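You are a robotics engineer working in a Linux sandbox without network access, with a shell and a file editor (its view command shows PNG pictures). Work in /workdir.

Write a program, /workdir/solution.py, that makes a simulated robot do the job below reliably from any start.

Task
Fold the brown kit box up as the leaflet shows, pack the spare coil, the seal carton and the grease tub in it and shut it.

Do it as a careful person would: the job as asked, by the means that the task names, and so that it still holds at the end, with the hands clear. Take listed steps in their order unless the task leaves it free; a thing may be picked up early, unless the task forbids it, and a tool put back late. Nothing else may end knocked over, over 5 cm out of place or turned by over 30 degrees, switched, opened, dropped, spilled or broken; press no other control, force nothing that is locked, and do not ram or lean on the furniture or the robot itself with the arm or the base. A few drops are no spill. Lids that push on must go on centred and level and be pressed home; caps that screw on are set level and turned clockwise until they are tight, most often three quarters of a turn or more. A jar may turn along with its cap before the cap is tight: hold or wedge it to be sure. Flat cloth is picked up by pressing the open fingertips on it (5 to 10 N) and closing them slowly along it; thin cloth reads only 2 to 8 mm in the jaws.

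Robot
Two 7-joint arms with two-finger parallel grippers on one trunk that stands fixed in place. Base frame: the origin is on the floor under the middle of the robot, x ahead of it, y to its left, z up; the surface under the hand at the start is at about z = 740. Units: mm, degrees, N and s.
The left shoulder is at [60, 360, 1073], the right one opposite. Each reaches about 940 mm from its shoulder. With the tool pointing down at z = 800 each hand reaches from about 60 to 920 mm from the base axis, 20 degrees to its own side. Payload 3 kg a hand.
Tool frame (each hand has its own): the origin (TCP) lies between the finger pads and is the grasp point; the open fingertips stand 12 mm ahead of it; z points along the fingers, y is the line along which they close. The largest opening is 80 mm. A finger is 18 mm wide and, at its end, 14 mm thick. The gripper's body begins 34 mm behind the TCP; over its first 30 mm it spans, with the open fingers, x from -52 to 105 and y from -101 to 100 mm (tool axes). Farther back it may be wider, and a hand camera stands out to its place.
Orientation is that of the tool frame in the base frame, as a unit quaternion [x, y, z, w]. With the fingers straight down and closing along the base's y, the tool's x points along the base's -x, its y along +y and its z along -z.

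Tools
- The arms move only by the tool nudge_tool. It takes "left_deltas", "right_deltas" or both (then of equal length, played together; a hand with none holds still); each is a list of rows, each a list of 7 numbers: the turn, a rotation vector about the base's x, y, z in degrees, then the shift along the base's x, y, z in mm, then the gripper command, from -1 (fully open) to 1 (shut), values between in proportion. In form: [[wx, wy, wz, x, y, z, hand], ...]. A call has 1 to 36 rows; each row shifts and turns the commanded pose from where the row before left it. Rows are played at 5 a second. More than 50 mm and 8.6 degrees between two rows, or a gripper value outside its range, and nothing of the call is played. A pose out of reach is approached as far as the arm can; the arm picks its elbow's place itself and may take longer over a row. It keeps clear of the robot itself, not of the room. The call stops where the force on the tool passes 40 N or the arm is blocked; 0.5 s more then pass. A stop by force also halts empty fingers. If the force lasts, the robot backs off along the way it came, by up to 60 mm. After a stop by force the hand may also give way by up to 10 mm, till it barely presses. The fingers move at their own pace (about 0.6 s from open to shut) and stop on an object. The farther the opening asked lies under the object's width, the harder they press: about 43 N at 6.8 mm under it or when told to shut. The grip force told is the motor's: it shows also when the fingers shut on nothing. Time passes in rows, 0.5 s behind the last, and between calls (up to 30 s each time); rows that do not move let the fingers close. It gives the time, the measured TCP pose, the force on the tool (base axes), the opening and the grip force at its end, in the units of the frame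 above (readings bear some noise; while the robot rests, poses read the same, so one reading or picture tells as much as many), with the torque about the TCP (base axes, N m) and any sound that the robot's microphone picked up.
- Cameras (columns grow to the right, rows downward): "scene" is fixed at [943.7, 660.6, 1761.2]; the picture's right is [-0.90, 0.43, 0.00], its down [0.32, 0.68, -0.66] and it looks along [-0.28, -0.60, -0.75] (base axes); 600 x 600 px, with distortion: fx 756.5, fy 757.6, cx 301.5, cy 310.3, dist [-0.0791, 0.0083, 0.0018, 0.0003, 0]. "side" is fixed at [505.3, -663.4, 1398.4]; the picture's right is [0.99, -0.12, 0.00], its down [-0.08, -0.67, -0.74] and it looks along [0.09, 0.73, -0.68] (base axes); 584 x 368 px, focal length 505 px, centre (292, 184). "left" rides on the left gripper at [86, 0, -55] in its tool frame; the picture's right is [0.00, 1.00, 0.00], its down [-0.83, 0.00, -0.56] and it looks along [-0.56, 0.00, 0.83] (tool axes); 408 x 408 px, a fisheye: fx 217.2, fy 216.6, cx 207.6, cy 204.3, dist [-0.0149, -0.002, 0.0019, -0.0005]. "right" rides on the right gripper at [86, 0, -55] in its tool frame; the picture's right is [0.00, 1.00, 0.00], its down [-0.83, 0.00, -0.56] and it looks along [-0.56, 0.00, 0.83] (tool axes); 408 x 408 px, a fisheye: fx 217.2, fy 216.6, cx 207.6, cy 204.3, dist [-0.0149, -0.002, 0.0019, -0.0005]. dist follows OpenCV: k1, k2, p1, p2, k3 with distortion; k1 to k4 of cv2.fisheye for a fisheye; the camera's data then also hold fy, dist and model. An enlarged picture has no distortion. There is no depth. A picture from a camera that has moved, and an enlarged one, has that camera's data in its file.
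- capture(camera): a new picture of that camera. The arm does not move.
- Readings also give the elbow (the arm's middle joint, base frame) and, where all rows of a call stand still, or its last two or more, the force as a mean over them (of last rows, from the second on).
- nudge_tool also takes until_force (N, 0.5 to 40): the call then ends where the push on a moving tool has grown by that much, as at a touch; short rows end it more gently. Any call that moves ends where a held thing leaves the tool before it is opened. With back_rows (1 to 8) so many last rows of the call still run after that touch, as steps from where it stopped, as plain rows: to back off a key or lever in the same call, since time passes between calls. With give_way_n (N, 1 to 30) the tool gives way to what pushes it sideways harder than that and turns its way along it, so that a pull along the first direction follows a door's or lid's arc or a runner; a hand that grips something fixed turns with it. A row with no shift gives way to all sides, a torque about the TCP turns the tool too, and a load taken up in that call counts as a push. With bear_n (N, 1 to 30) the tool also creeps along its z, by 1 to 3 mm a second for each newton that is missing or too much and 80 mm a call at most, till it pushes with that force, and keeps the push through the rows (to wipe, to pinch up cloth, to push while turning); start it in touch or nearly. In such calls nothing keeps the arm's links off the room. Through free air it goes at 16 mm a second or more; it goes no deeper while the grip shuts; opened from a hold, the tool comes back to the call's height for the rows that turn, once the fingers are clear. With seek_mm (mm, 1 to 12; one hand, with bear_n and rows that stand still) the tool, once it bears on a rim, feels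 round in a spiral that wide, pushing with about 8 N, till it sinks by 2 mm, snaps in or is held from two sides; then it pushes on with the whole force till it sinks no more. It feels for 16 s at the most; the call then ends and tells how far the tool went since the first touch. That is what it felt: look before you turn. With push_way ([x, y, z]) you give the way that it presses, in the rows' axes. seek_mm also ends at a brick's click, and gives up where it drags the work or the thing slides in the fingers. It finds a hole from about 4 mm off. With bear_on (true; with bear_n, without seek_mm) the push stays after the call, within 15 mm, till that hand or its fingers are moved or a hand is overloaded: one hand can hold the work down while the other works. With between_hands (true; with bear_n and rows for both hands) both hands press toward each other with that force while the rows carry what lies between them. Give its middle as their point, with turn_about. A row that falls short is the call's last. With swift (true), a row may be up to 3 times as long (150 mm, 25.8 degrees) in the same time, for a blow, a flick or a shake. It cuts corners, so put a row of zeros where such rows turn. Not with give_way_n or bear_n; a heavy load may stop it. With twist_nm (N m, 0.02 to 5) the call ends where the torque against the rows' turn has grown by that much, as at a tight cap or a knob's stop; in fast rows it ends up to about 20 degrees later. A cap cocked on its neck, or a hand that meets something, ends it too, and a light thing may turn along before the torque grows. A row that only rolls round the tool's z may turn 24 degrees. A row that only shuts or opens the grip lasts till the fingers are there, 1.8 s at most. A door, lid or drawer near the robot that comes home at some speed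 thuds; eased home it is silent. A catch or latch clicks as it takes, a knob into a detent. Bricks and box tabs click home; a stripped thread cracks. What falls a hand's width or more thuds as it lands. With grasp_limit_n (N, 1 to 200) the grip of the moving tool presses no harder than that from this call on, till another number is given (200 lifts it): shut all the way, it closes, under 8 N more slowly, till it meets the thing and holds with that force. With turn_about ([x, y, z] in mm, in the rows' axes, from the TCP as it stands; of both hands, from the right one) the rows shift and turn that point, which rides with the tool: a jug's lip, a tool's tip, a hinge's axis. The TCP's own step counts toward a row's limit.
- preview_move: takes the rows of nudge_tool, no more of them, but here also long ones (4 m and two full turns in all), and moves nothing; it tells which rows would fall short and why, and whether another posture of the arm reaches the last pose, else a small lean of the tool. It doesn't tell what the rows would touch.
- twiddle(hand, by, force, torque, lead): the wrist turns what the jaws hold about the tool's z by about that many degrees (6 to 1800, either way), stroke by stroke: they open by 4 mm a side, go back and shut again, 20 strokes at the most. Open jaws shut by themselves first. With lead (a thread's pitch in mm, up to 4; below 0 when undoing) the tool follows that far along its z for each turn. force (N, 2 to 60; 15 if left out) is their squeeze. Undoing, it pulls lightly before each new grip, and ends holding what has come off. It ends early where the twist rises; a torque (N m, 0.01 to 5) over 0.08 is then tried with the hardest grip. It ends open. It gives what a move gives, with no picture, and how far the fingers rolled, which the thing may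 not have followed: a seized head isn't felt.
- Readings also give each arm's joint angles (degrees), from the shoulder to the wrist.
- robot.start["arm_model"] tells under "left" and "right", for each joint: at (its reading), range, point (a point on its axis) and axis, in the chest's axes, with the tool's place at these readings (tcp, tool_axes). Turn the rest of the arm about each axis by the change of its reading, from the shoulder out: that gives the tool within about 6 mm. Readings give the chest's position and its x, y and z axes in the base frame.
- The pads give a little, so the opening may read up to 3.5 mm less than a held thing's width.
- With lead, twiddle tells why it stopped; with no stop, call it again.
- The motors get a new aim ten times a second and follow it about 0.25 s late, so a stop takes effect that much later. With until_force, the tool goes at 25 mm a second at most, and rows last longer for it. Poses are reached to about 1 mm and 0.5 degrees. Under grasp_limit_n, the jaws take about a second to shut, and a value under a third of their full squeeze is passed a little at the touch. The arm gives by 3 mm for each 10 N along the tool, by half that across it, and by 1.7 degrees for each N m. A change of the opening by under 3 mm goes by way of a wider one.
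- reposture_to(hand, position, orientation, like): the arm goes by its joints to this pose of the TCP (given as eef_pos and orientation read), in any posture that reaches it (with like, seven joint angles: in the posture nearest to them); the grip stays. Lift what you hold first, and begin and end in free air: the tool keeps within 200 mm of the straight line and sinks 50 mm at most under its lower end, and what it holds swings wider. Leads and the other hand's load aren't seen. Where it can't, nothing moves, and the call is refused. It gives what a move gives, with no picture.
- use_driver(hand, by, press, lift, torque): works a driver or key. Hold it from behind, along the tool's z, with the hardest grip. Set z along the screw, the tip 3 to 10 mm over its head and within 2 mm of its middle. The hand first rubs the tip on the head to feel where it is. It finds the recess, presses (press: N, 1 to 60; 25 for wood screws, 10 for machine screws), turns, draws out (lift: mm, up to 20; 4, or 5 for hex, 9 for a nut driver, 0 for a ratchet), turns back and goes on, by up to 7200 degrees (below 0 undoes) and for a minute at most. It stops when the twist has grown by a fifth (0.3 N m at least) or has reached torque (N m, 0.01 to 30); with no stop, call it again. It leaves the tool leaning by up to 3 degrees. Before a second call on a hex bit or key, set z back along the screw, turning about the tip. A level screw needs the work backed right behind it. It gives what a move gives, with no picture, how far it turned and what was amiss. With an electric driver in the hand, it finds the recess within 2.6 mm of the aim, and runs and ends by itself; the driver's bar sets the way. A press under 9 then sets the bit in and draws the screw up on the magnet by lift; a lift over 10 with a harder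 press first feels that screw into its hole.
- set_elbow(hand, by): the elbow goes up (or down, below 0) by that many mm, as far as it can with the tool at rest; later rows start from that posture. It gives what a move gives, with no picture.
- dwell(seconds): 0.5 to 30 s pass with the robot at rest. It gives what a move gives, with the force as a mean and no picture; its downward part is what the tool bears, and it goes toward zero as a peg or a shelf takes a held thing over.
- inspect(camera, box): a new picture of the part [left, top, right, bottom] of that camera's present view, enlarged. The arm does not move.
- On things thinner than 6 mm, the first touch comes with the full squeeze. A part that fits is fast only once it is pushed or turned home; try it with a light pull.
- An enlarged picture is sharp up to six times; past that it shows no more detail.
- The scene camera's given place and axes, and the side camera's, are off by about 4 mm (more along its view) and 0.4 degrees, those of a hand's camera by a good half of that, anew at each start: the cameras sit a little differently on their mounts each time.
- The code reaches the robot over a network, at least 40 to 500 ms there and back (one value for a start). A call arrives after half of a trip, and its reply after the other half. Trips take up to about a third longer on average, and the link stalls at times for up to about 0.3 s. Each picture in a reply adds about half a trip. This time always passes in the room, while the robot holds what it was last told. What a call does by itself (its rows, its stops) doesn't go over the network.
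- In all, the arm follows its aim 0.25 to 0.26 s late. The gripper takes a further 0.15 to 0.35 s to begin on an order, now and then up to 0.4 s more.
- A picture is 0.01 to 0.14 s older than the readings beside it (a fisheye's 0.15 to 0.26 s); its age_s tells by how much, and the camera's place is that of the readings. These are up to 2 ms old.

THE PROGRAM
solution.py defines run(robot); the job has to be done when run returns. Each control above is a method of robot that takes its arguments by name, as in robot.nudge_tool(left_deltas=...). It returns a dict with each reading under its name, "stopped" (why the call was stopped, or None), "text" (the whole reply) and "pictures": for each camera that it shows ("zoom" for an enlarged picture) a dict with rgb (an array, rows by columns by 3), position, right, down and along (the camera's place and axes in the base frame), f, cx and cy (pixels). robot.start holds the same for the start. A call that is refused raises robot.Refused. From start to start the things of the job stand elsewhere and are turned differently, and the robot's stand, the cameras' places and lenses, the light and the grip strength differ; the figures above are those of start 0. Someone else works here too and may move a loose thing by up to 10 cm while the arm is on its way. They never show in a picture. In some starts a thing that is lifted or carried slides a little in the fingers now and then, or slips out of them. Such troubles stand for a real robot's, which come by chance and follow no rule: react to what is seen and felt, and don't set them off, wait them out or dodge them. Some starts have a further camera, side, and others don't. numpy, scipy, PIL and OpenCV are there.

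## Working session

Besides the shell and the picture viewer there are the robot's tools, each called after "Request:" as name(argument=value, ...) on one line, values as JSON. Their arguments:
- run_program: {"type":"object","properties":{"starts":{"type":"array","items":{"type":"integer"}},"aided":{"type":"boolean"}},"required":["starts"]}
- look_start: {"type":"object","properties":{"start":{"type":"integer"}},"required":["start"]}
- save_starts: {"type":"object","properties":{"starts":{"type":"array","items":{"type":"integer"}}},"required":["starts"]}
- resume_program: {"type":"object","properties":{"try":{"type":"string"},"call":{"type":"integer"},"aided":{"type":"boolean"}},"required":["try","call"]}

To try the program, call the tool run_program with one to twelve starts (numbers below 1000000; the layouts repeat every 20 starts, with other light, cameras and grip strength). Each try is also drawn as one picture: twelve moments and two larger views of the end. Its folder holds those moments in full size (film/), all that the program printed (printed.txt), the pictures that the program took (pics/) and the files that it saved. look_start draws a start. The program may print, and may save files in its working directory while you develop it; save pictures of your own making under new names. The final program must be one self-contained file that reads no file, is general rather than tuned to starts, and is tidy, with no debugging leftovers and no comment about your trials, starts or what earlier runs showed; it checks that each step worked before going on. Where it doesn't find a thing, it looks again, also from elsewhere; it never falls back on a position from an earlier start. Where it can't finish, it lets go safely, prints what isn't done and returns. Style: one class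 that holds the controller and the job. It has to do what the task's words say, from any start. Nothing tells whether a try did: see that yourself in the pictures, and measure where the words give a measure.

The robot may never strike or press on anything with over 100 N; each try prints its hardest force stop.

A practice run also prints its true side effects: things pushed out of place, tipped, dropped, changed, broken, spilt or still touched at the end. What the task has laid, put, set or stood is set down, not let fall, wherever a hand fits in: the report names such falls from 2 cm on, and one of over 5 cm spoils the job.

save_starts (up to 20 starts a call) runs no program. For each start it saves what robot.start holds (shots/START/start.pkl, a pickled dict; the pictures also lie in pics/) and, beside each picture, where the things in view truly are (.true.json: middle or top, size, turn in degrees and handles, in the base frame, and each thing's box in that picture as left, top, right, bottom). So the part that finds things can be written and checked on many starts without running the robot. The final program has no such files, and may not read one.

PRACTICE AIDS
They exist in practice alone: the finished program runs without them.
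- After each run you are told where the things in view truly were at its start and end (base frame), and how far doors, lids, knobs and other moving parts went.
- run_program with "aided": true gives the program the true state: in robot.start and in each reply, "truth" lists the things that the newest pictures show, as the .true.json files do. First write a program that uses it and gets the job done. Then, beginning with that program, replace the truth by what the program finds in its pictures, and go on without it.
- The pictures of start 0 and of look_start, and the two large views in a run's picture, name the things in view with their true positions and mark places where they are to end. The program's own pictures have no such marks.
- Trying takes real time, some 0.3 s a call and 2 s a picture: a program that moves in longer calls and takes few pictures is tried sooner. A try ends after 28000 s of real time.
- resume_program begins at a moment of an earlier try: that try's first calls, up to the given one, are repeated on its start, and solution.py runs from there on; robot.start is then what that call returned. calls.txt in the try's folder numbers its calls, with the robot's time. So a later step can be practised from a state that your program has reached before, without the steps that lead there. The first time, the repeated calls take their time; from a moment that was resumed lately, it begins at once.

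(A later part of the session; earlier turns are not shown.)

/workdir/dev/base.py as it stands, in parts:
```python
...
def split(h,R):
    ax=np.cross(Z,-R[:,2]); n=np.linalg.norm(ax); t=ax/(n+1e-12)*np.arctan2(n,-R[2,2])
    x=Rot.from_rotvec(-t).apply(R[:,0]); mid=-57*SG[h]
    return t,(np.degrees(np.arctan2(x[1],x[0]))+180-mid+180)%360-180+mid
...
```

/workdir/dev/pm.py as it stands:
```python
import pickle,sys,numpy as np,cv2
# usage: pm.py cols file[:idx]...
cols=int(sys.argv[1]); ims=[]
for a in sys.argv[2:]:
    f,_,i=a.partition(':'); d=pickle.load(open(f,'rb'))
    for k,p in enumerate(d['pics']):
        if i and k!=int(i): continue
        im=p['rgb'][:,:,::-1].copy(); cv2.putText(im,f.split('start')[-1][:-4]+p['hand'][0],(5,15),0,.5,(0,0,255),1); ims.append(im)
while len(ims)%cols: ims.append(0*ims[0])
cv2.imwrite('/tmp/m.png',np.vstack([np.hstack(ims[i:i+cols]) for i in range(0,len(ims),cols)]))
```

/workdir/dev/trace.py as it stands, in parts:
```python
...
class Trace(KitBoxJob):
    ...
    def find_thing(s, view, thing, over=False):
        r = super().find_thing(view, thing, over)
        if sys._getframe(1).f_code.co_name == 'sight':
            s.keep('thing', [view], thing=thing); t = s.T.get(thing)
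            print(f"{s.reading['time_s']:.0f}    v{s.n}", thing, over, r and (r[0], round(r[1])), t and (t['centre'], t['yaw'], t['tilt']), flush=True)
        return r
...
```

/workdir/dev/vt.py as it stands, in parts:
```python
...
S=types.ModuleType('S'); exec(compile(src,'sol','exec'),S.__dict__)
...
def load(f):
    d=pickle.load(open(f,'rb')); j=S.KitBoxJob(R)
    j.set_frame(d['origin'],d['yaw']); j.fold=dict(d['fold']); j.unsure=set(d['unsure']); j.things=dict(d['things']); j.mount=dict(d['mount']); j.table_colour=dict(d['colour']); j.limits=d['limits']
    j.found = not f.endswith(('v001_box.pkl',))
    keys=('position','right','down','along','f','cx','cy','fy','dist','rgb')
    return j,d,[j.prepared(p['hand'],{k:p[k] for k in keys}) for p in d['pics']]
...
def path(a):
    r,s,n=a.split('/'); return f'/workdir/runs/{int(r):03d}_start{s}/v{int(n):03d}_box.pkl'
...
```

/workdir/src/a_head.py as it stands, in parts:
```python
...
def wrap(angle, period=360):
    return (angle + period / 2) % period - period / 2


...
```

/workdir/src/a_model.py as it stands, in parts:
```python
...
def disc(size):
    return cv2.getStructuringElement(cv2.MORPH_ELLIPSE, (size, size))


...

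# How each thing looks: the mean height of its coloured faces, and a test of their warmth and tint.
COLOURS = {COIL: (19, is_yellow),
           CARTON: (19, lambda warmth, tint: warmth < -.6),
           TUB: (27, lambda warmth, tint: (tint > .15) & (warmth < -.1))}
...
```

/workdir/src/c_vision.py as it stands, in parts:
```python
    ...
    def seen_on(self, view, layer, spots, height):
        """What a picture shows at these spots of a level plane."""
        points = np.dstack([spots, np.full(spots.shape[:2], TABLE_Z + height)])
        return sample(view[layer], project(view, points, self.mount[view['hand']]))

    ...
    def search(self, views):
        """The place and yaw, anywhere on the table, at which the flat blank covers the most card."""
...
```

```bash
cd /workdir/runs; grep -h -E 'v[0-9]+ (seal|spare|grease)' 050_start228/log.txt | head -12 | cut -c1-170; echo; grep -h -E 'v[0-9]+ (seal|spare|grease)' 050_start235/log.txt | head -12| cut -c1-170; echo;  grep -h -E 'v[0-9]+ (seal|spare|grease)' 050_start236/log.txt | head -12| cut -c1-170; echo; grep -h -E 'v[0-9]+ (seal|spare|grease)' 050_start238/log.txt | cut -c1-170; python3 ../dev/pm.py 4 050_start228/v005_thing.pkl 050_start228/v006_thing.pkl 050_start235/v053_thing.pkl 050_start235/v054_thing.pkl 050_start236/v056_thing.pkl 050_start236/v057_thing.pkl 050_start238/v058_thing.pkl 050_start238/v059_thing.pkl
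```

```text
16    v2 grease tub False (array([ 504.6, -141.1]), 135) ([505.0, -140.0, 754.0], -63.0, 0)
19    v3 grease tub False (array([ 504.6, -141.1]), 135) ([505.0, -140.0, 754.0], -63.0, 0)
62    v5 seal carton False (array([545.9, 239.6]), 4) ([546.0, 239.0, 753.0], 4.0, 0)
67    v6 seal carton False (array([550.3, 261.4]), 162) ([546.0, 239.0, 753.0], 4.0, 0)
96    v8 seal carton False (array([546.1, 239.8]), 184) ([546.0, 239.0, 753.0], 4.0, 0)
100    v9 seal carton False (array([558.1, 261.1]), 335) ([546.0, 239.0, 753.0], 4.0, 0)
129    v11 seal carton False (array([545.8, 239.8]), 4) ([546.0, 239.0, 753.0], 4.0, 0)
133    v12 seal carton False (array([550.1, 261.6]), 344) ([546.0, 239.0, 753.0], 4.0, 0)
161    v14 seal carton False (array([545.8, 239.5]), 4) ([546.0, 239.0, 753.0], 4.0, 0)
165    v15 seal carton False (array([562.5, 259.3]), 145) ([546.0, 239.0, 753.0], 4.0, 0)
191    v17 seal carton False (array([546.1, 239.6]), 184) ([546.0, 239.0, 753.0], 4.0, 0)
196    v18 seal carton False (array([560.5, 260.4]), 328) ([546.0, 239.0, 753.0], 4.0, 0)

15    v2 seal carton False (array([602. , 186.3]), 127) ([602.0, 189.0, 753.0], 127.0, 0)
19    v3 seal carton False (array([598.8, 188.9]), 307) ([602.0, 189.0, 753.0], 127.0, 0)
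1240    v32 grease tub False (array([ 600.8, -243.5]), 360) ([601.0, -244.0, 754.0], 30.0, 0)
1242    v33 grease tub False (array([ 600.8, -244.2]), 270) ([601.0, -244.0, 754.0], 30.0, 0)
1278    v35 spare coil False (array([431.2, 188.5]), 90) ([431.0, 193.0, 754.0], 3.0, 0)
1282    v36 spare coil False (array([429.9, 196.1]), 77) ([431.0, 193.0, 754.0], 3.0, 0)
1320    v38 seal carton False (array([595.5, 212.5]), 90) ([596.0, 212.0, 753.0], -90.0, 0)
1324    v39 seal carton False (array([600. , 234.2]), 360) ([596.0, 212.0, 753.0], -90.0, 0)
1347    v41 seal carton False (array([595.5, 212.5]), 270) ([596.0, 212.0, 753.0], -90.0, 0)
1351    v42 seal carton False (array([600., 235.]), 360) ([596.0, 212.0, 753.0], -90.0, 0)
1373    v44 seal carton False (array([595.5, 212.5]), 90) ([596.0, 212.0, 753.0], -90.0, 0)
1377    v45 seal carton False (array([600., 235.]), 360) ([596.0, 212.0, 753.0], -90.0, 0)

15    v2 spare coil False (array([663.1, 154.1]), 27) ([670.0, 158.0, 754.0], -61.0, 0)
17    v3 spare coil False (array([664.4, 153.5]), 29) ([670.0, 158.0, 754.0], -61.0, 0)
53    v5 seal carton False (array([578.4,  71.1]), 188) ([581.0, 73.0, 753.0], 7.0, 0)
57    v6 seal carton False (array([590.2,  77.1]), 98) ([581.0, 73.0, 753.0], 7.0, 0)
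1187    v35 grease tub False (array([ 550.8, -340.5]), 180) ([550.0, -339.0, 754.0], 68.0, 0)
1189    v36 grease tub False (array([ 549.6, -340.9]), 225) ([550.0, -339.0, 754.0], 68.0, 0)
1223    v38 spare coil False (array([639.2, 212.2]), 90) ([640.0, 218.0, 754.0], 0.0, 0)
1227    v39 spare coil False (array([642.6, 218.3]), 105) ([640.0, 218.0, 754.0], 0.0, 0)
1262    v41 seal carton False (array([520., 207.]), 180) ([520.0, 207.0, 753.0], -180.0, 0)
1265    v42 seal carton False (array([535.8, 224.5]), 321) ([520.0, 207.0, 753.0], -180.0, 0)
1286    v44 seal carton False (array([520., 207.]), 360) ([520.0, 207.0, 753.0], -180.0, 0)
1290    v45 seal carton False (array([537.2, 221.3]), 315) ([520.0, 207.0, 753.0], -180.0, 0)

15    v2 grease tub False (array([ 619. , -285.8]), 135) ([618.0, -287.0, 754.0], 105.0, 0)
16    v3 grease tub False (array([ 622. , -286.5]), 270) ([618.0, -287.0, 754.0], 105.0, 0)
55    v5 spare coil False (array([561.2, 161.2]), 77) ([563.0, 164.0, 754.0], -12.0, 0)
58    v6 spare coil False (array([560.4, 159.9]), 77) ([563.0, 164.0, 754.0], -12.0, 0)
95    v8 seal carton False (array([678.2, 138. ]), 288) ([679.0, 138.0, 753.0], 109.0, 0)
96    v9 seal carton False (array([678.1, 138.5]), 108) ([679.0, 138.0, 753.0], 109.0, 0)
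1758    v49 grease tub False (array([ 627.2, -343.5]), 180) ([626.0, -344.0, 754.0], 14.0, 0)
1759    v50 grease tub False (array([ 628.5, -343.4]), 252) ([626.0, -344.0, 754.0], 14.0, 0)
1794    v52 spare coil False (array([447.2, 215.2]), 90) ([446.0, 217.0, 754.0], 0.0, 0)
1798    v53 spare coil False (array([448.8, 216. ]), 90) ([446.0, 217.0, 754.0], 0.0, 0)
1833    v55 seal carton False (array([686.5, 211.5]), 180) ([686.0, 208.0, 753.0], -180.0, 0)
1837    v56 seal carton False None ([610.0, 199.0, 753.0], -180.0, 0)
1861    v58 seal carton False (array([611.5, 201.8]), 180) ([610.0, 199.0, 753.0], -180.0, 0)
1865    v59 seal carton False (array([624. , 208.3]), 140) ([610.0, 199.0, 753.0], -180.0, 0)
1900    v61 seal carton False (array([611.5, 201.8]), 180) ([610.0, 199.0, 753.0], -180.0, 0)
1904    v62 seal carton False (array([614.5, 198.8]), 180) ([610.0, 199.0, 753.0], -180.0, 0)
```

View /tmp/m.png

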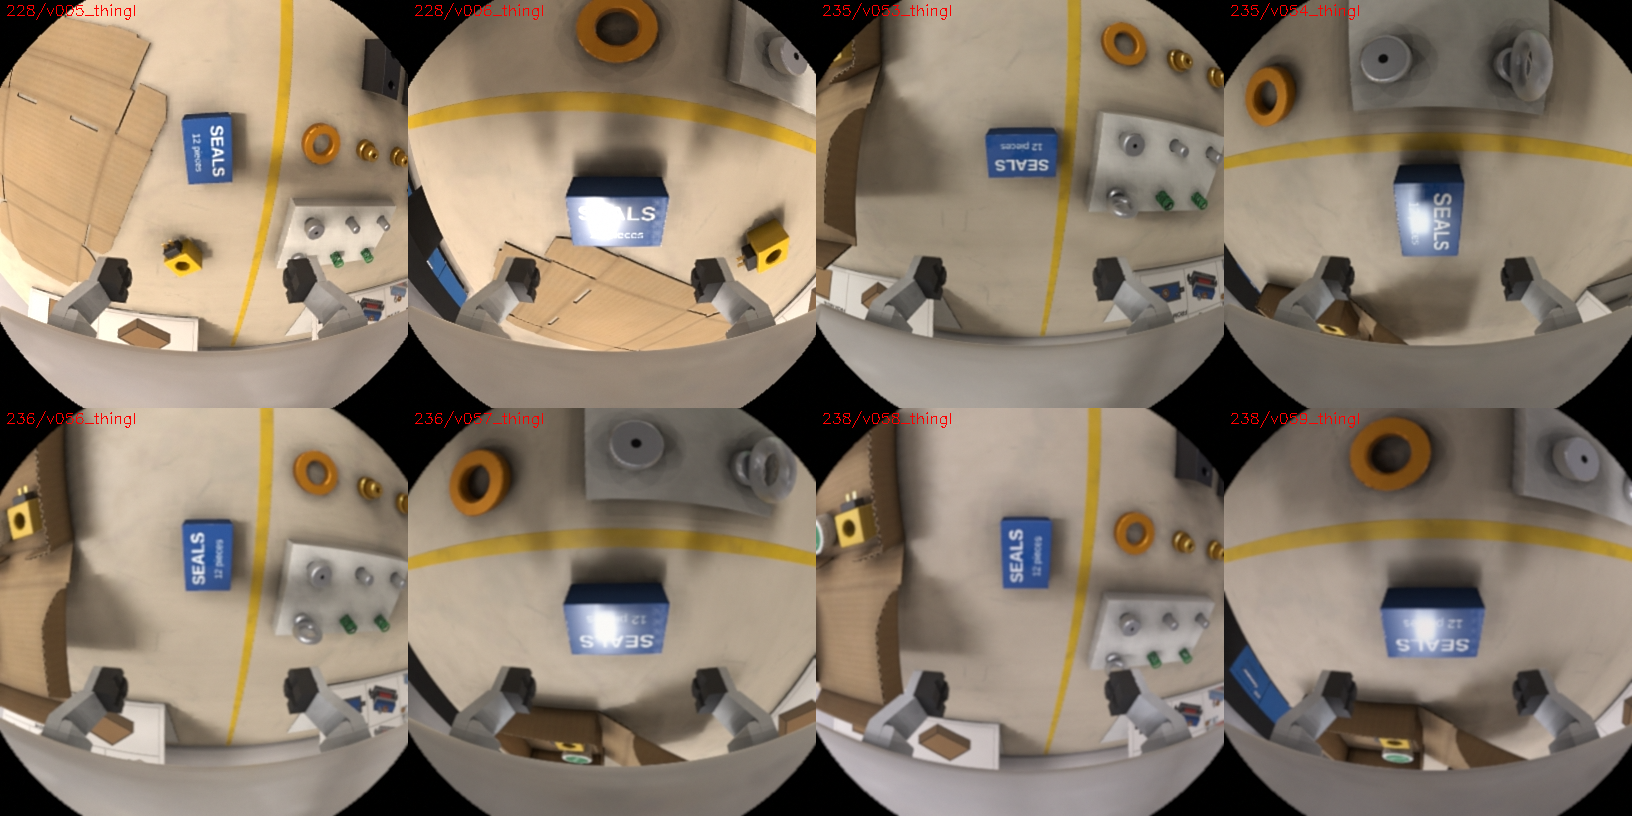

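```bash
cd /workdir; cat > dev/tt.py <<'E'
import sys,glob; sys.path.insert(0,'/workdir/dev')
from vt import *
def run(files,thing=None,quiet=False):
    res=[]
    for f in files:
        d=pickle.load(open(f,'rb'))
        if thing and d['thing']!=thing: continue
        j,d,views=load(f); t=d['T'].get(d['thing'])
        if not t or t['tilt']>10: continue
        r=j.find_thing(views[0],d['thing']); h=views[0]['position'][2]-740
        e=np.linalg.norm(r[0]-t['centre'][:2]) if r else 99
        ey=abs(S.wrap(r[1]-t['yaw']-(90 if d['thing']==S.COIL else 0),180)) if r and d['thing']!=S.TUB else 0
        res.append((f,d['thing'],h,e,ey))
        if not quiet and (e>6 or ey>7 and h>140): print(f.split('runs/')[1],d['thing'],round(h),round(e),round(ey))
    for th in S.SIZE:
        for low in (0,1):
            a=np.array([r[3:] for r in res if r[1]==th and (r[2]<140)==low])
            if len(a): print(th,'low' if low else 'high',len(a),np.percentile(a,[50,90,100],axis=0).T.ravel())
if __name__=='__main__':
    F=sorted(glob.glob('/workdir/runs/050_*/v*_thing.pkl'))
    run(F,quiet=True)
    for th in (-.45,-.35,-.28,-.2):
        print(th); S.COLOURS[S.CARTON]=(19,lambda w,t:w<th); run(F,S.CARTON,True)
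E
python3 dev/tt.py
```

```text
grease tub high 22 [0.9 1.6 2.8 0.  0.  0. ]
grease tub low 22 [1.3 2.5 4.  0.  0.  0. ]
spare coil high 18 [ 4.6  6.7  8.   1.   9.7 47.4]
spare coil low 18 [ 6.6 10.5 25.3  1.1 20.  71.6]
seal carton high 44 [0.8 3.1 3.5 0.  0.6 1. ]
seal carton low 44 [18.1 25.7 99.  37.6 90.  90. ]
-0.45
seal carton high 44 [0.8 3.  3.6 0.  0.9 4. ]
seal carton low 44 [ 3.5 19.4 99.   0.5 90.  90. ]
-0.35
seal carton high 44 [0.8 3.2 3.7 0.  0.8 4. ]
seal carton low 44 [ 2.6  4.3 99.   0.   3.  89.6]
-0.28
seal carton high 44 [0.8 3.  3.7 0.  0.7 1.1]
seal carton low 44 [ 2.7  3.4 99.   0.   0.8  1.4]
-0.2
seal carton high 44 [0.7 3.1 3.6 0.  0.6 1.1]
seal carton low 44 [ 2.4  3.4 99.   0.   0.7  0.8]
```

```bash
cd /workdir/runs; grep -n -A22 '## pack the grease' 050_start231/log.txt | cut -c1-190 | head -40; python3 ../dev/pm.py 3 050_start231/v03[0-3]*.pkl; ls 050_start231 | tr '\n' ' '
```

```text
156:1347 ## pack the grease tub @475,1,0 sw-0,-0 | | d0,0,-0 
157-1355    v38 grease tub False (array([ 393.4, -230.4]), 315) ([394.0, -231.0, 754.0], 178.0, 0)
158-1356    v39 grease tub False (array([ 393.4, -231.1]), 225) ([394.0, -231.0, 754.0], 178.0, 0)
159-1381    v40 n2 0.89 d-0,-0,-0
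160-1381 ## move the grease tub aside AGAIN @473,75,-1 sw-1,21 | | d-0,-0,-0 
161-1402    v41 grease tub False (array([504.8, -35.7]), 45) ([505.0, -36.0, 754.0], 178.0, 0)
162-1405    v42 grease tub False (array([504.4, -36.1]), 45) ([505.0, -36.0, 754.0], 178.0, 0)
163-1408 !! a finger lands on the grease tub w=79.4,57.9 | | d3,-4,1 R-0,1,2
164-1421    v43 n2 0.93 d0,-0,-0
165-1421 ## move the grease tub aside AGAIN @476,70,0 sw0,1 | | d0,-0,-0 
166-1428    v44 grease tub False (array([504.8, -35.7]), 135) ([505.0, -36.0, 754.0], 178.0, 0)
167-1431    v45 grease tub False (array([504.8, -35.8]), 315) ([505.0, -36.0, 754.0], 178.0, 0)
168-1434 !! a finger lands on the grease tub w=79.4,57.7 | | d2,-1,-0 R-1,-0,3
169-1446    v46 n2 0.92 d-0,-1,-0
170-1446 ## move the grease tub aside AGAIN @477,69,0 sw0,1 | | d-0,-1,-0 
171-1453    v47 grease tub False (array([504.8, -35.7]), 135) ([505.0, -36.0, 754.0], 178.0, 0)
172-1456    v48 grease tub False (array([505.1, -36.1]), 315) ([505.0, -36.0, 754.0], 178.0, 0)
173-1460 !! a finger lands on the grease tub w=79.4,58.3 | | d2,-2,1 R-0,0,2
174-1472    v49 n2 0.93 d1,-0,0
175-1472 ## move the grease tub aside AGAIN @478,67,1 sw0,1 | | d1,-0,0 
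176-1479    v50 grease tub False (array([504.8, -37.2]), 225) ([505.0, -37.0, 754.0], 178.0, 0)
177-1481    v51 grease tub False (array([504.8, -37.2]), 180) ([505.0, -37.0, 754.0], 178.0, 0)
178-1484 !! a finger lands on the grease tub w=79.4,73.4 | | d-0,3,-1 
calls.txt film film.png log.txt pics printed.txt solution.py v001_box.pkl v002_thing.pkl v003_thing.pkl v004_box.pkl v005_thing.pkl v006_thing.pkl v007_box.pkl v008_box.pkl v009_box.pkl v010_box.pkl v011_box.pkl v012_box.pkl v013_box.pkl v014_box.pkl v015_box.pkl v016_box.pkl v017_box.pkl v018_box.pkl v019_box.pkl v020_box.pkl v021_box.pkl v022_box.pkl v023_box.pkl v024_box.pkl v025_box.pkl v026_box.pkl v027_box.pkl v028_box.pkl v029_box.pkl v030_box.pkl v031_box.pkl v032_box.pkl v033_box.pkl v034_box.pkl v035_box.pkl v036_box.pkl v037_box.pkl v038_thing.pkl v039_thing.pkl v040_box.pkl v041_thing.pkl v042_thing.pkl v043_box.pkl v044_thing.pkl v045_thing.pkl v046_box.pkl v047_thing.pkl v048_thing.pkl v049_box.pkl v050_thing.pkl v051_thing.pkl v052_box.pkl v053_thing.pkl v054_thing.pkl v055_box.pkl 
```

```bash
cd /workdir/runs; python3 - <<'E'
import re
L=open('050_start231/calls.txt').read().splitlines()
for l in L:
    m=re.search(r'(\d+\.?\d*) ?s',l)
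print('\n'.join(l[:260] for l in L if re.search(r'\b13(5[5-9]|6\d|7\d)\.\d',l[:40])))
E
head -3 050_start231/calls.txt | cut -c1-200; python3 - <<'E'
import pickle
for n in ('v037_box','v039_thing','v040_box'):
    d=pickle.load(open(f'/workdir/runs/050_start231/{n}.pkl','rb')); print(n,d['origin'],{k:round(v) for k,v in d['true'].items()},d['T']['grease tub'])
E
python3 ../dev/pm.py 4 050_start231/v037_box.pkl 050_start231/v038_thing.pkl 050_start231/v039_thing.pkl 050_start231/v040_box.pkl 050_start231/v041_thing.pkl 050_start231/v042_thing.pkl
```

```text
1085 1356.5 s nudge_tool
1086 1356.7 s capture
1087 1358.5 s nudge_tool
1088 1360.5 s nudge_tool
1089 1364.0 s nudge_tool
1090 1365.8 s nudge_tool
1091 1367.5 s nudge_tool
1092 1369.1 s nudge_tool
1093 1371.1 s nudge_tool
1094 1373.2 s nudge_tool
1095 1375.2 s nudge_tool
1096 1377.1 s nudge_tool
1 3.8 s nudge_tool
2 3.9 s capture
3 4.3 s capture
v037_box [474.   0. 740.] {'right wing': 95, 'lid': 0, 'right back ear': 85, 'flap': 60, 'back wall': 36, 'left wing': 91, 'inner wall': 96, 'wall top': 83, 'right side': 90, 'front wall': 89, 'right front ear': 90, 'left front ear': 90, 'left side': 90, 'left back ear': 85, 'floor': 0} {'name': 'grease tub', 'centre': [394.0, -231.0, 754.0], 'size': [44.0, 44.0, 27.0], 'yaw': 178.0, 'tilt': 0, 'foot_top_z': [740.0, 767.0]}
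v039_thing [474.53056235   0.88274263 740.        ] {'right wing': 95, 'lid': 0, 'right back ear': 85, 'flap': 60, 'back wall': 36, 'left wing': 91, 'inner wall': 96, 'wall top': 83, 'right side': 90, 'front wall': 89, 'right front ear': 90, 'left front ear': 90, 'left side': 90, 'left back ear': 85, 'floor': 0} {'name': 'grease tub', 'centre': [394.0, -231.0, 754.0], 'size': [44.0, 44.0, 27.0], 'yaw': 178.0, 'tilt': 0, 'foot_top_z': [740.0, 767.0]}
v040_box [474.53056235   0.88274263 740.        ] {'right wing': 95, 'lid': 0, 'right back ear': 85, 'flap': 60, 'back wall': 36, 'left wing': 91, 'inner wall': 96, 'wall top': 83, 'right side': 90, 'front wall': 89, 'right front ear': 90, 'left front ear': 90, 'left side': 90, 'left back ear': 85, 'floor': 0} {'name': 'grease tub', 'centre': [505.0, -36.0, 754.0], 'size': [44.0, 44.0, 27.0], 'yaw': 178.0, 'tilt': 0, 'foot_top_z': [740.0, 767.0]}
```

View /tmp/m.png

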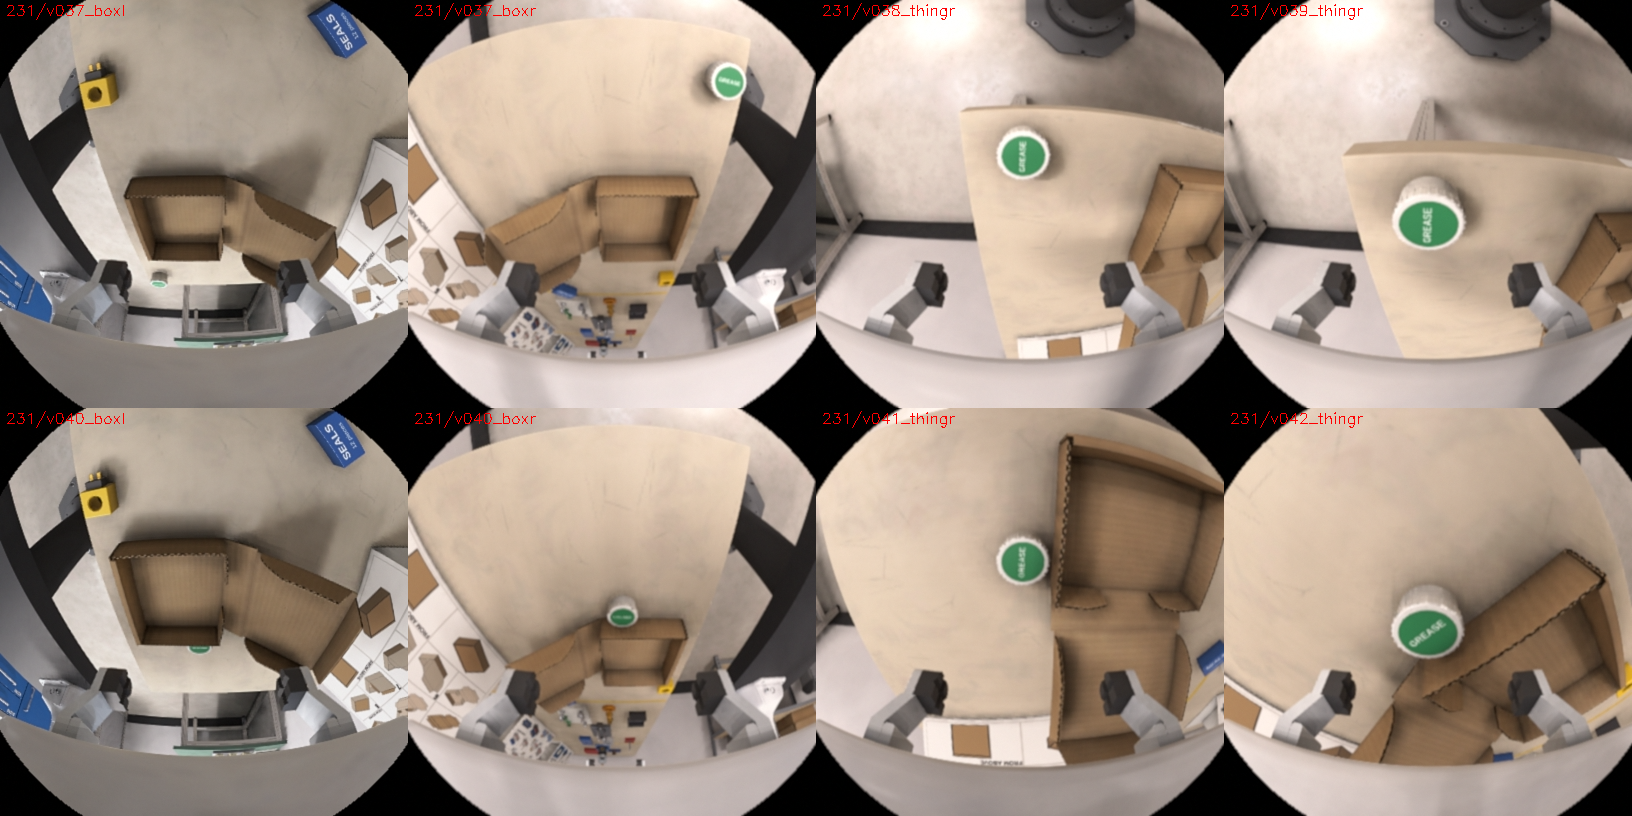

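```bash
cd /workdir; cat > /tmp/t.py <<'E'
import sys; sys.path.insert(0,'/workdir/dev')
from tt import *
F=sorted(glob.glob('/workdir/runs/050_*/v*_thing.pkl')+glob.glob('/workdir/runs/047_*/v*_thing.pkl'))
run(F,S.COIL)
B=sorted(glob.glob('/workdir/runs/050_*/v*_box.pkl')+glob.glob('/workdir/runs/047_*/v*_box.pkl'))
B=[b for i,b in enumerate(B) if b.endswith('v001_box.pkl') or i%9==0]
for th in (-.6,-.3,-.25):
    S.COLOURS[S.CARTON]=(19,lambda w,t:w<th); n=bad=miss=0
    for f in B:
        j,d,views=load(f)
        if len(views)<2 or S.CARTON not in d['T'] or not j.limits: continue
        j.things={}
        for v in views:
            r=j.find_thing(v,S.CARTON); n+=1
            if r is None: miss+=1
            elif np.linalg.norm(r[0]-d['T'][S.CARTON]['centre'][:2])>25: bad+=1; print(th,f.split('runs/')[1],v['hand'],r[0],d['T'][S.CARTON]['centre'])
    print(th,n,miss,bad)
E
python3 /tmp/t.py
```

```text
047_start204/v036_thing.pkl spare coil 196 7 0
047_start204/v037_thing.pkl spare coil 129 9 0
047_start205/v002_thing.pkl spare coil 197 8 3
047_start205/v036_thing.pkl spare coil 196 7 1
047_start209/v006_thing.pkl spare coil 130 99 0
047_start209/v009_thing.pkl spare coil 129 7 86
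047_start209/v045_thing.pkl spare coil 130 6 89
047_start211/v006_thing.pkl spare coil 129 6 1
047_start219/v003_thing.pkl spare coil 129 6 1
050_start220/v039_thing.pkl spare coil 197 7 0
050_start220/v040_thing.pkl spare coil 130 10 0
050_start223/v040_thing.pkl spare coil 199 2 47
050_start223/v041_thing.pkl spare coil 130 25 20
050_start223/v043_thing.pkl spare coil 197 2 20
050_start223/v044_thing.pkl spare coil 129 8 20
050_start230/v003_thing.pkl spare coil 130 9 1
050_start230/v042_thing.pkl spare coil 129 6 19
050_start231/v006_thing.pkl spare coil 130 7 1
050_start232/v032_thing.pkl spare coil 129 8 1
050_start233/v002_thing.pkl spare coil 196 6 1
050_start233/v043_thing.pkl spare coil 128 11 72
050_start236/v002_thing.pkl spare coil 197 8 2
050_start236/v003_thing.pkl spare coil 129 7 0
050_start237/v002_thing.pkl spare coil 197 7 2
050_start237/v038_thing.pkl spare coil 129 9 1
spare coil high 40 [ 4.6  7.2  8.3  1.   4.  47.4]
spare coil low 40 [ 5.5  9.  99.   1.  20.  89. ]
-0.6 047_start207/v046_box.pkl left [299.6  18. ] [298.0, -12.0, 756.0]
-0.6 160 49 1
-0.3 047_start201/v021_box.pkl right [ 423.2 -312.2] [538.0, 155.0, 753.0]
-0.3 047_start201/v030_box.pkl right [ 427.8 -312.2] [538.0, 155.0, 753.0]
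-0.3 047_start202/v001_box.pkl right [ 369.  -322.8] [621.0, 98.0, 753.0]
-0.3 047_start203/v006_box.pkl left [ 559.4 -227.8] [359.0, 291.0, 753.0]
-0.3 047_start203/v006_box.pkl right [ 558.5 -210.9] [359.0, 291.0, 753.0]
-0.3 047_start203/v015_box.pkl left [ 558.2 -229.8] [359.0, 291.0, 753.0]
-0.3 047_start203/v015_box.pkl right [ 559.5 -213.3] [359.0, 291.0, 753.0]
-0.3 047_start204/v001_box.pkl right [ 631.5 -242. ] [719.0, 180.0, 753.0]
-0.3 047_start204/v009_box.pkl right [ 632.2 -243.5] [702.0, 253.0, 753.0]
-0.3 047_start204/v027_box.pkl right [ 637.5 -243.5] [702.0, 253.0, 753.0]
-0.3 047_start205/v001_box.pkl right [ 515.  -307.5] [637.0, 60.0, 753.0]
-0.3 047_start205/v009_box.pkl right [ 518. -309.] [631.0, 154.0, 753.0]
-0.3 047_start205/v027_box.pkl right [ 521.5 -308.9] [631.0, 154.0, 753.0]
-0.3 047_start207/v022_box.pkl right [ 451.2 -223.2] [378.0, 203.0, 753.0]
-0.3 047_start209/v001_box.pkl right [ 483.  -258.2] [676.0, 196.0, 753.0]
-0.3 047_start209/v014_box.pkl right [ 480.8 -261.3] [676.0, 196.0, 753.0]
-0.3 047_start209/v043_box.pkl right [431.6 -21.6] [676.0, 196.0, 753.0]
-0.3 047_start211/v001_box.pkl right [455.5 -97.2] [663.0, 307.0, 753.0]
-0.3 047_start211/v010_box.pkl right [ 394.8 -235.3] [663.0, 307.0, 753.0]
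-0.3 047_start211/v028_box.pkl right [ 393.6 -235.6] [663.0, 307.0, 753.0]
-0.3 047_start213/v012_box.pkl right [ 655.2 -319.8] [493.0, 162.0, 753.0]
-0.3 047_start213/v021_box.pkl right [ 654.5 -319. ] [493.0, 162.0, 753.0]
-0.3 047_start213/v030_box.pkl right [ 654.5 -319. ] [493.0, 162.0, 753.0]
-0.3 047_start214/v029_box.pkl left [ 526.9 -283. ] [533.0, 322.0, 753.0]
-0.3 047_start214/v029_box.pkl right [ 527.9 -261.1] [533.0, 322.0, 753.0]
-0.3 047_start218/v001_box.pkl right [ 622.3 -284.8] [679.0, 137.0, 753.0]
-0.3 047_start218/v007_box.pkl right [ 622.7 -284.9] [679.0, 137.0, 753.0]
-0.3 047_start218/v018_box.pkl right [ 620.  -284.8] [675.0, 195.0, 753.0]
-0.3 050_start220/v001_box.pkl right [ 633.  -266.8] [693.0, 196.0, 753.0]
-0.3 050_start220/v012_box.pkl right [ 638.2 -268.2] [693.0, 196.0, 753.0]
-0.3 050_start220/v021_box.pkl right [ 638.2 -268.2] [693.0, 196.0, 753.0]
-0.3 050_start223/v045_box.pkl left [460.7 -47. ] [347.0, 302.0, 753.0]
-0.3 050_start223/v045_box.pkl right [462.8 -23. ] [347.0, 302.0, 753.0]
-0.3 050_start226/v001_box.pkl right [ 738. -202.] [448.0, 188.0, 753.0]
-0.3 050_start230/v001_box.pkl right [ 580.  -289.2] [715.0, 163.0, 753.0]
-0.3 050_start230/v013_box.pkl right [ 574.8 -287.8] [698.0, 208.0, 753.0]
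-0.3 050_start230/v046_box.pkl right [510.2 -30.5] [698.0, 208.0, 753.0]
-0.3 050_start231/v001_box.pkl right [455.2 -95. ] [663.0, 307.0, 753.0]
-0.3 050_start231/v008_box.pkl right [ 385.4 -229.7] [663.0, 307.0, 753.0]
-0.3 050_start232/v019_box.pkl right [ 412.  -256.5] [573.0, 278.0, 753.0]
-0.3 050_start232/v030_box.pkl right [465.3 -27. ] [573.0, 278.0, 753.0]
-0.3 050_start233/v008_box.pkl right [ 655.  -320.5] [493.0, 162.0, 753.0]
-0.3 050_start233/v041_box.pkl right [557.5 -82. ] [493.0, 162.0, 753.0]
-0.3 050_start235/v007_box.pkl right [ 604.5 -242. ] [596.0, 212.0, 753.0]
-0.3 050_start235/v040_box.pkl right [588.6 238.4] [596.0, 212.0, 753.0]
-0.3 050_start237/v001_box.pkl right [ 610.3 -227. ] [680.0, 170.0, 753.0]
-0.3 050_start237/v004_box.pkl right [ 610.2 -226.2] [680.0, 170.0, 753.0]
-0.3 050_start237/v015_box.pkl right [ 614.8 -227.8] [682.0, 212.0, 753.0]
-0.3 050_start237/v033_box.pkl right [ 614.8 -227.8] [682.0, 212.0, 753.0]
-0.3 050_start238/v001_box.pkl right [ 624.2 -287.2] [679.0, 138.0, 753.0]
-0.3 050_start238/v010_box.pkl right [ 626.9 -344.6] [686.0, 208.0, 753.0]
-0.3 160 17 51
-0.25 047_start201/v021_box.pkl right [ 424. -313.] [538.0, 155.0, 753.0]
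-0.25 047_start201/v030_box.pkl right [ 428.5 -311.5] [538.0, 155.0, 753.0]
-0.25 047_start202/v001_box.pkl right [ 368.3 -322.8] [621.0, 98.0, 753.0]
-0.25 047_start203/v006_box.pkl left [ 560.  -228.9] [359.0, 291.0, 753.0]
-0.25 047_start203/v006_box.pkl right [ 558. -211.] [359.0, 291.0, 753.0]
-0.25 047_start203/v015_box.pkl left [ 558.  -230.5] [359.0, 291.0, 753.0]
-0.25 047_start203/v015_box.pkl right [ 559.5 -214. ] [359.0, 291.0, 753.0]
-0.25 047_start204/v001_box.pkl right [ 632.2 -241.2] [719.0, 180.0, 753.0]
-0.25 047_start204/v009_box.pkl right [ 632.2 -244.2] [702.0, 253.0, 753.0]
-0.25 047_start204/v027_box.pkl right [ 637.1 -243.9] [702.0, 253.0, 753.0]
-0.25 047_start205/v001_box.pkl right [ 515.2 -307.8] [637.0, 60.0, 753.0]
-0.25 047_start205/v009_box.pkl right [ 517.2 -309.8] [631.0, 154.0, 753.0]
-0.25 047_start205/v027_box.pkl left [ 521.  -331.5] [631.0, 154.0, 753.0]
-0.25 047_start205/v027_box.pkl right [ 521.8 -309. ] [631.0, 154.0, 753.0]
-0.25 047_start207/v022_box.pkl right [ 451.2 -224. ] [378.0, 203.0, 753.0]
-0.25 047_start209/v001_box.pkl right [ 483.  -258.2] [676.0, 196.0, 753.0]
-0.25 047_start209/v014_box.pkl right [ 480.8 -261.2] [676.0, 196.0, 753.0]
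-0.25 047_start209/v043_box.pkl right [431.3 -22. ] [676.0, 196.0, 753.0]
-0.25 047_start211/v001_box.pkl right [456.2 -96.5] [663.0, 307.0, 753.0]
-0.25 047_start211/v010_box.pkl right [ 394.8 -235.2] [663.0, 307.0, 753.0]
-0.25 047_start211/v028_box.pkl right [ 394.  -235.3] [663.0, 307.0, 753.0]
-0.25 047_start213/v012_box.pkl right [ 655.6 -319.4] [493.0, 162.0, 753.0]
-0.25 047_start213/v021_box.pkl right [ 654.5 -319. ] [493.0, 162.0, 753.0]
-0.25 047_start213/v030_box.pkl right [ 654.5 -319. ] [493.0, 162.0, 753.0]
-0.25 047_start214/v029_box.pkl left [ 527.5 -284. ] [533.0, 322.0, 753.0]
-0.25 047_start214/v029_box.pkl right [ 527.5 -261.5] [533.0, 322.0, 753.0]
-0.25 047_start218/v001_box.pkl right [ 622.2 -284.8] [679.0, 137.0, 753.0]
-0.25 047_start218/v007_box.pkl right [ 622.2 -284.8] [679.0, 137.0, 753.0]
-0.25 047_start218/v018_box.pkl right [ 620.  -284.8] [675.0, 195.0, 753.0]
-0.25 050_start220/v001_box.pkl right [ 633.  -266.8] [693.0, 196.0, 753.0]
-0.25 050_start220/v012_box.pkl right [ 637.5 -267.5] [693.0, 196.0, 753.0]
-0.25 050_start220/v021_box.pkl right [ 639.  -267.5] [693.0, 196.0, 753.0]
-0.25 050_start223/v045_box.pkl left [460.9 -47.4] [347.0, 302.0, 753.0]
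-0.25 050_start223/v045_box.pkl right [462. -23.] [347.0, 302.0, 753.0]
-0.25 050_start226/v001_box.pkl right [ 738.  -201.3] [448.0, 188.0, 753.0]
-0.25 050_start230/v001_box.pkl right [ 579.6 -288.9] [715.0, 163.0, 753.0]
-0.25 050_start230/v013_box.pkl right [ 574.8 -287.7] [698.0, 208.0, 753.0]
-0.25 050_start230/v046_box.pkl right [509.9 -30.1] [698.0, 208.0, 753.0]
-0.25 050_start231/v001_box.pkl right [455.2 -95. ] [663.0, 307.0, 753.0]
-0.25 050_start231/v008_box.pkl left [ 386.6 -250.6] [663.0, 307.0, 753.0]
-0.25 050_start231/v008_box.pkl right [ 384.8 -230. ] [663.0, 307.0, 753.0]
-0.25 050_start232/v019_box.pkl right [ 412.4 -256.9] [573.0, 278.0, 753.0]
-0.25 050_start232/v030_box.pkl right [465.2 -27. ] [573.0, 278.0, 753.0]
-0.25 050_start233/v008_box.pkl right [ 655.  -320.5] [493.0, 162.0, 753.0]
-0.25 050_start233/v041_box.pkl right [557.5 -82.8] [493.0, 162.0, 753.0]
-0.25 050_start235/v007_box.pkl right [ 604.5 -243.5] [596.0, 212.0, 753.0]
-0.25 050_start236/v037_box.pkl right [462.  -31.4] [520.0, 207.0, 753.0]
-0.25 050_start237/v001_box.pkl right [ 610.2 -227. ] [680.0, 170.0, 753.0]
-0.25 050_start237/v004_box.pkl right [ 610.2 -226.3] [680.0, 170.0, 753.0]
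-0.25 050_start237/v015_box.pkl right [ 614.4 -227.4] [682.0, 212.0, 753.0]
-0.25 050_start237/v033_box.pkl right [ 614.6 -227.5] [682.0, 212.0, 753.0]
-0.25 050_start238/v001_box.pkl right [ 624.2 -287.2] [679.0, 138.0, 753.0]
-0.25 050_start238/v010_box.pkl left [ 628.8 -369.8] [686.0, 208.0, 753.0]
-0.25 050_start238/v010_box.pkl right [ 627.2 -345. ] [686.0, 208.0, 753.0]
-0.25 160 18 54
```

```bash
cd /workdir; python3 - <<'E'
import re
p='src/a_model.py'; s=open(p).read()
s=s.replace('''# How each thing looks''','''def is_blue(warmth, tint):
    """Deep blue, or pale blue beside it, as where a lamp glares."""
    deep = np.uint8((warmth < -.6) & (tint < .15))
    return (warmth < -.25) & (cv2.dilate(cv2.erode(deep, disc(3)), disc(35)) > 0)


# How each thing looks''').replace("CARTON: (19, lambda warmth, tint: warmth < -.6)","CARTON: (19, is_blue)")
open(p,'w').write(s)
E
cat > /tmp/t.py <<'E'
import sys; sys.path.insert(0,'/workdir/dev')
from tt import *
F=sorted(glob.glob('/workdir/runs/050_*/v*_thing.pkl')+glob.glob('/workdir/runs/047_*/v*_thing.pkl'))
run(F,S.CARTON)
B=sorted(glob.glob('/workdir/runs/050_*/v*_box.pkl')+glob.glob('/workdir/runs/047_*/v*_box.pkl'))
B=[b for i,b in enumerate(B) if b.endswith('v001_box.pkl') or i%9==0]
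n=bad=miss=0
for f in B:
    j,d,views=load(f)
    if len(views)<2 or S.CARTON not in d['T'] or not j.limits: continue
    j.things={}
    for v in views:
        r=j.find_thing(v,S.CARTON); n+=1
        if r is None: miss+=1
        elif np.linalg.norm(r[0]-d['T'][S.CARTON]['centre'][:2])>25: bad+=1; print(f.split('runs/')[1],v['hand'],r[0],d['T'][S.CARTON]['centre'])
print(n,miss,bad)
E
python3 /tmp/t.py | tail -20; cd runs; python3 ../dev/pm.py 4 050_start223/v04[0134]_thing.pkl 050_start233/v04[23]_thing.pkl 047_start209/v006_thing.pkl 050_start238/v056_thing.pkl
```

```text
050_start233/v046_thing.pkl seal carton 127 99 0
050_start238/v056_thing.pkl seal carton 129 99 0
seal carton high 57 [0.8 3.1 4.7 0.  0.5 1.6]
seal carton low 57 [ 2.3  3.4 99.   0.   0.7  1. ]
160 69 0
```

View /tmp/m.png

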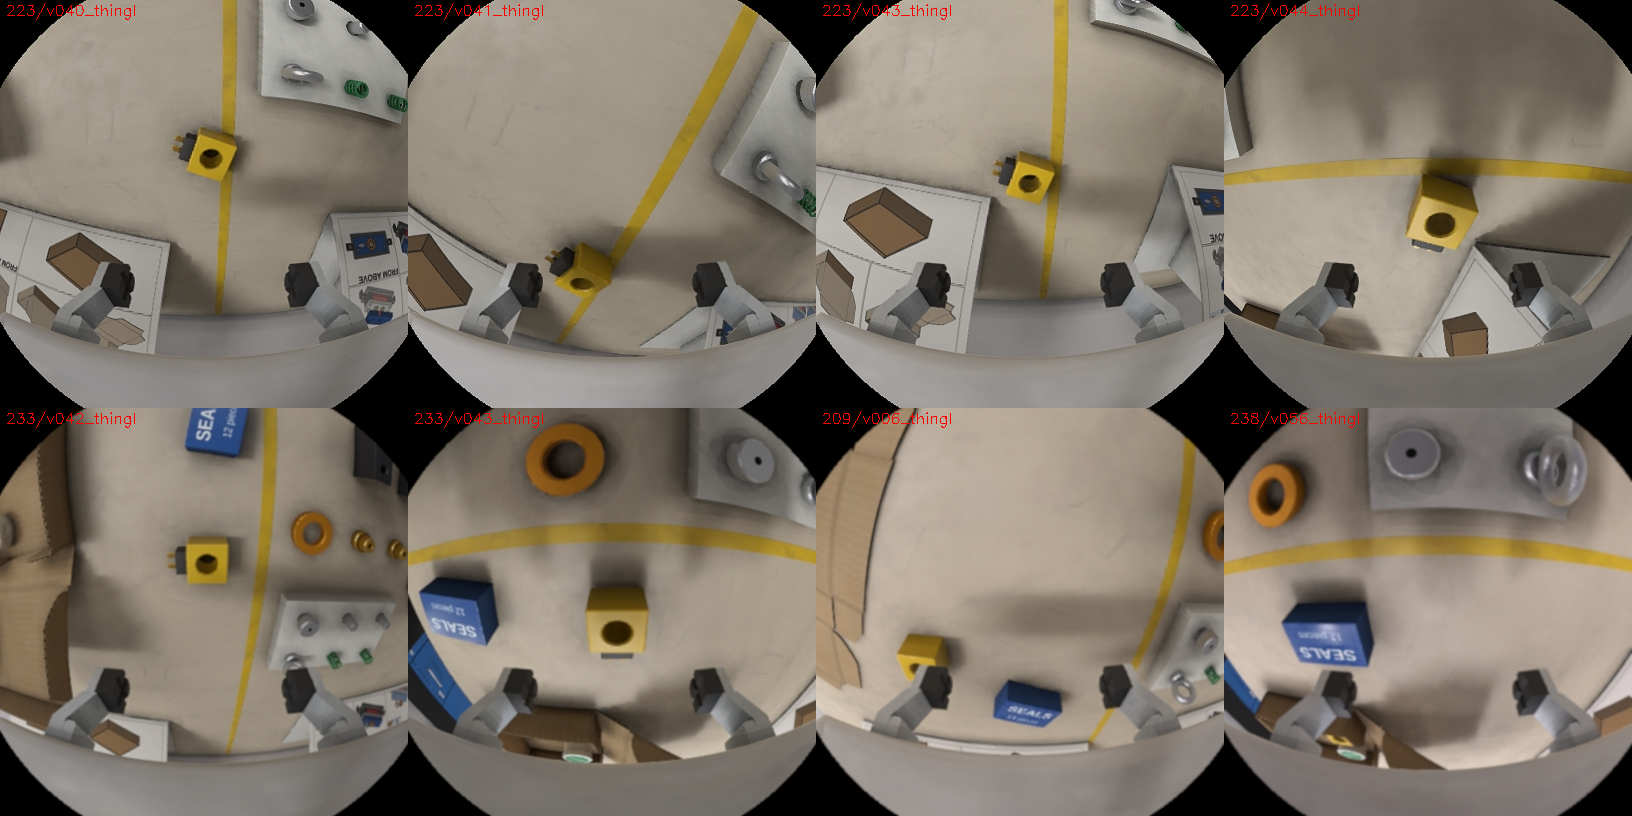

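```bash
cd /workdir; sed -i 's/return (warmth < -.25) & (cv2.dilate(cv2.erode(deep, disc(3)), disc(35)) > 0)/return (warmth < -.33) \& (cv2.dilate(cv2.erode(deep, disc(3)), disc(35)) > 0)/; s/deep = np.uint8((warmth < -.6) & (tint < .15))/deep = np.uint8((warmth < -.6) \& (tint < -.2 * warmth))/' src/a_model.py; cat > /tmp/t.py <<'E'
import sys; sys.path.insert(0,'/workdir/dev')
from tt import *
F=sorted(glob.glob('/workdir/runs/050_*/v*_thing.pkl')+glob.glob('/workdir/runs/047_*/v*_thing.pkl'))
run(F,S.CARTON)
B=sorted(glob.glob('/workdir/runs/050_*/v*_box.pkl')+glob.glob('/workdir/runs/047_*/v*_box.pkl'))
B=[b for i,b in enumerate(B) if b.endswith('v001_box.pkl') or i%9==0]
n=bad=miss=0; W={S.CARTON:[],S.TUB:[]}
for f in B:
    j,d,views=load(f)
    if len(views)<2 or S.CARTON not in d['T'] or not j.limits: continue
    j.things={}
    for v in views:
        r=j.find_thing(v,S.CARTON); n+=1
        if r is None:
            miss+=1
            if v['hand']=='left': print('miss',f.split('runs/')[1],d['T'][S.CARTON]['centre'],d['origin'])
        elif np.linalg.norm(r[0]-d['T'][S.CARTON]['centre'][:2])>25: bad+=1; print(f.split('runs/')[1],v['hand'],r[0],d['T'][S.CARTON]['centre'])
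    for th,v in ((S.CARTON,views[0]),(S.TUB,views[1])):
        sp=np.mgrid[-15:15:1.5,-15:15:1.5].transpose(1,2,0)+d['T'][th]['centre'][:2]
        w,t=(j.seen_on(v,l,sp,26).ravel() for l in ('warmth','tint')); k=np.argsort(w)[:100]; W[th].append((np.median(w[k]),np.median(t[k])))
print(n,miss,bad)
np.set_printoptions(precision=2)
for th in W: print(th,np.nanpercentile(W[th],[2,10,50,90,98],axis=0).T)
E
python3 /tmp/t.py | tail -24
```

```text
050_start233/v046_thing.pkl seal carton 127 99 0
050_start238/v056_thing.pkl seal carton 129 99 0
seal carton high 57 [0.8 3.3 4.9 0.  0.9 4. ]
seal carton low 57 [ 2.6  3.7 99.   0.   0.9 89.6]
miss 047_start203/v006_box.pkl [359.0, 291.0, 753.0] [420.   0. 740.]
miss 047_start203/v015_box.pkl [359.0, 291.0, 753.0] [422.5  -4.9 740. ]
miss 047_start203/v024_box.pkl [359.0, 291.0, 753.0] [335.   0. 740.]
miss 047_start204/v027_box.pkl [702.0, 253.0, 753.0] [374.2  -0.5 740. ]
miss 047_start205/v027_box.pkl [631.0, 154.0, 753.0] [337.5 -65.3 740. ]
miss 047_start205/v042_box.pkl [378.0, -57.0, 756.0] [400.1 -57.2 740. ]
miss 047_start211/v010_box.pkl [663.0, 307.0, 753.0] [503.    3.2 740. ]
miss 047_start211/v028_box.pkl [663.0, 307.0, 753.0] [520.6   8.  740. ]
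miss 047_start214/v029_box.pkl [533.0, 322.0, 753.0] [448.   0. 740.]
miss 050_start220/v030_box.pkl [693.0, 196.0, 753.0] [376.    0.5 740. ]
miss 050_start223/v045_box.pkl [347.0, 302.0, 753.0] [429.5  -4.1 740. ]
miss 050_start231/v008_box.pkl [663.0, 307.0, 753.0] [494.   0. 740.]
miss 050_start238/v010_box.pkl [686.0, 208.0, 753.0] [707.9 -99.6 740. ]
160 63 0
seal carton [[-1.28 -1.16 -1.06 -0.69 -0.48]
 [-0.1  -0.08 -0.06 -0.04 -0.01]]
grease tub [[-0.59 -0.58 -0.55 -0.49 -0.46]
 [ 0.39  0.44  0.54  0.6   0.62]]
```

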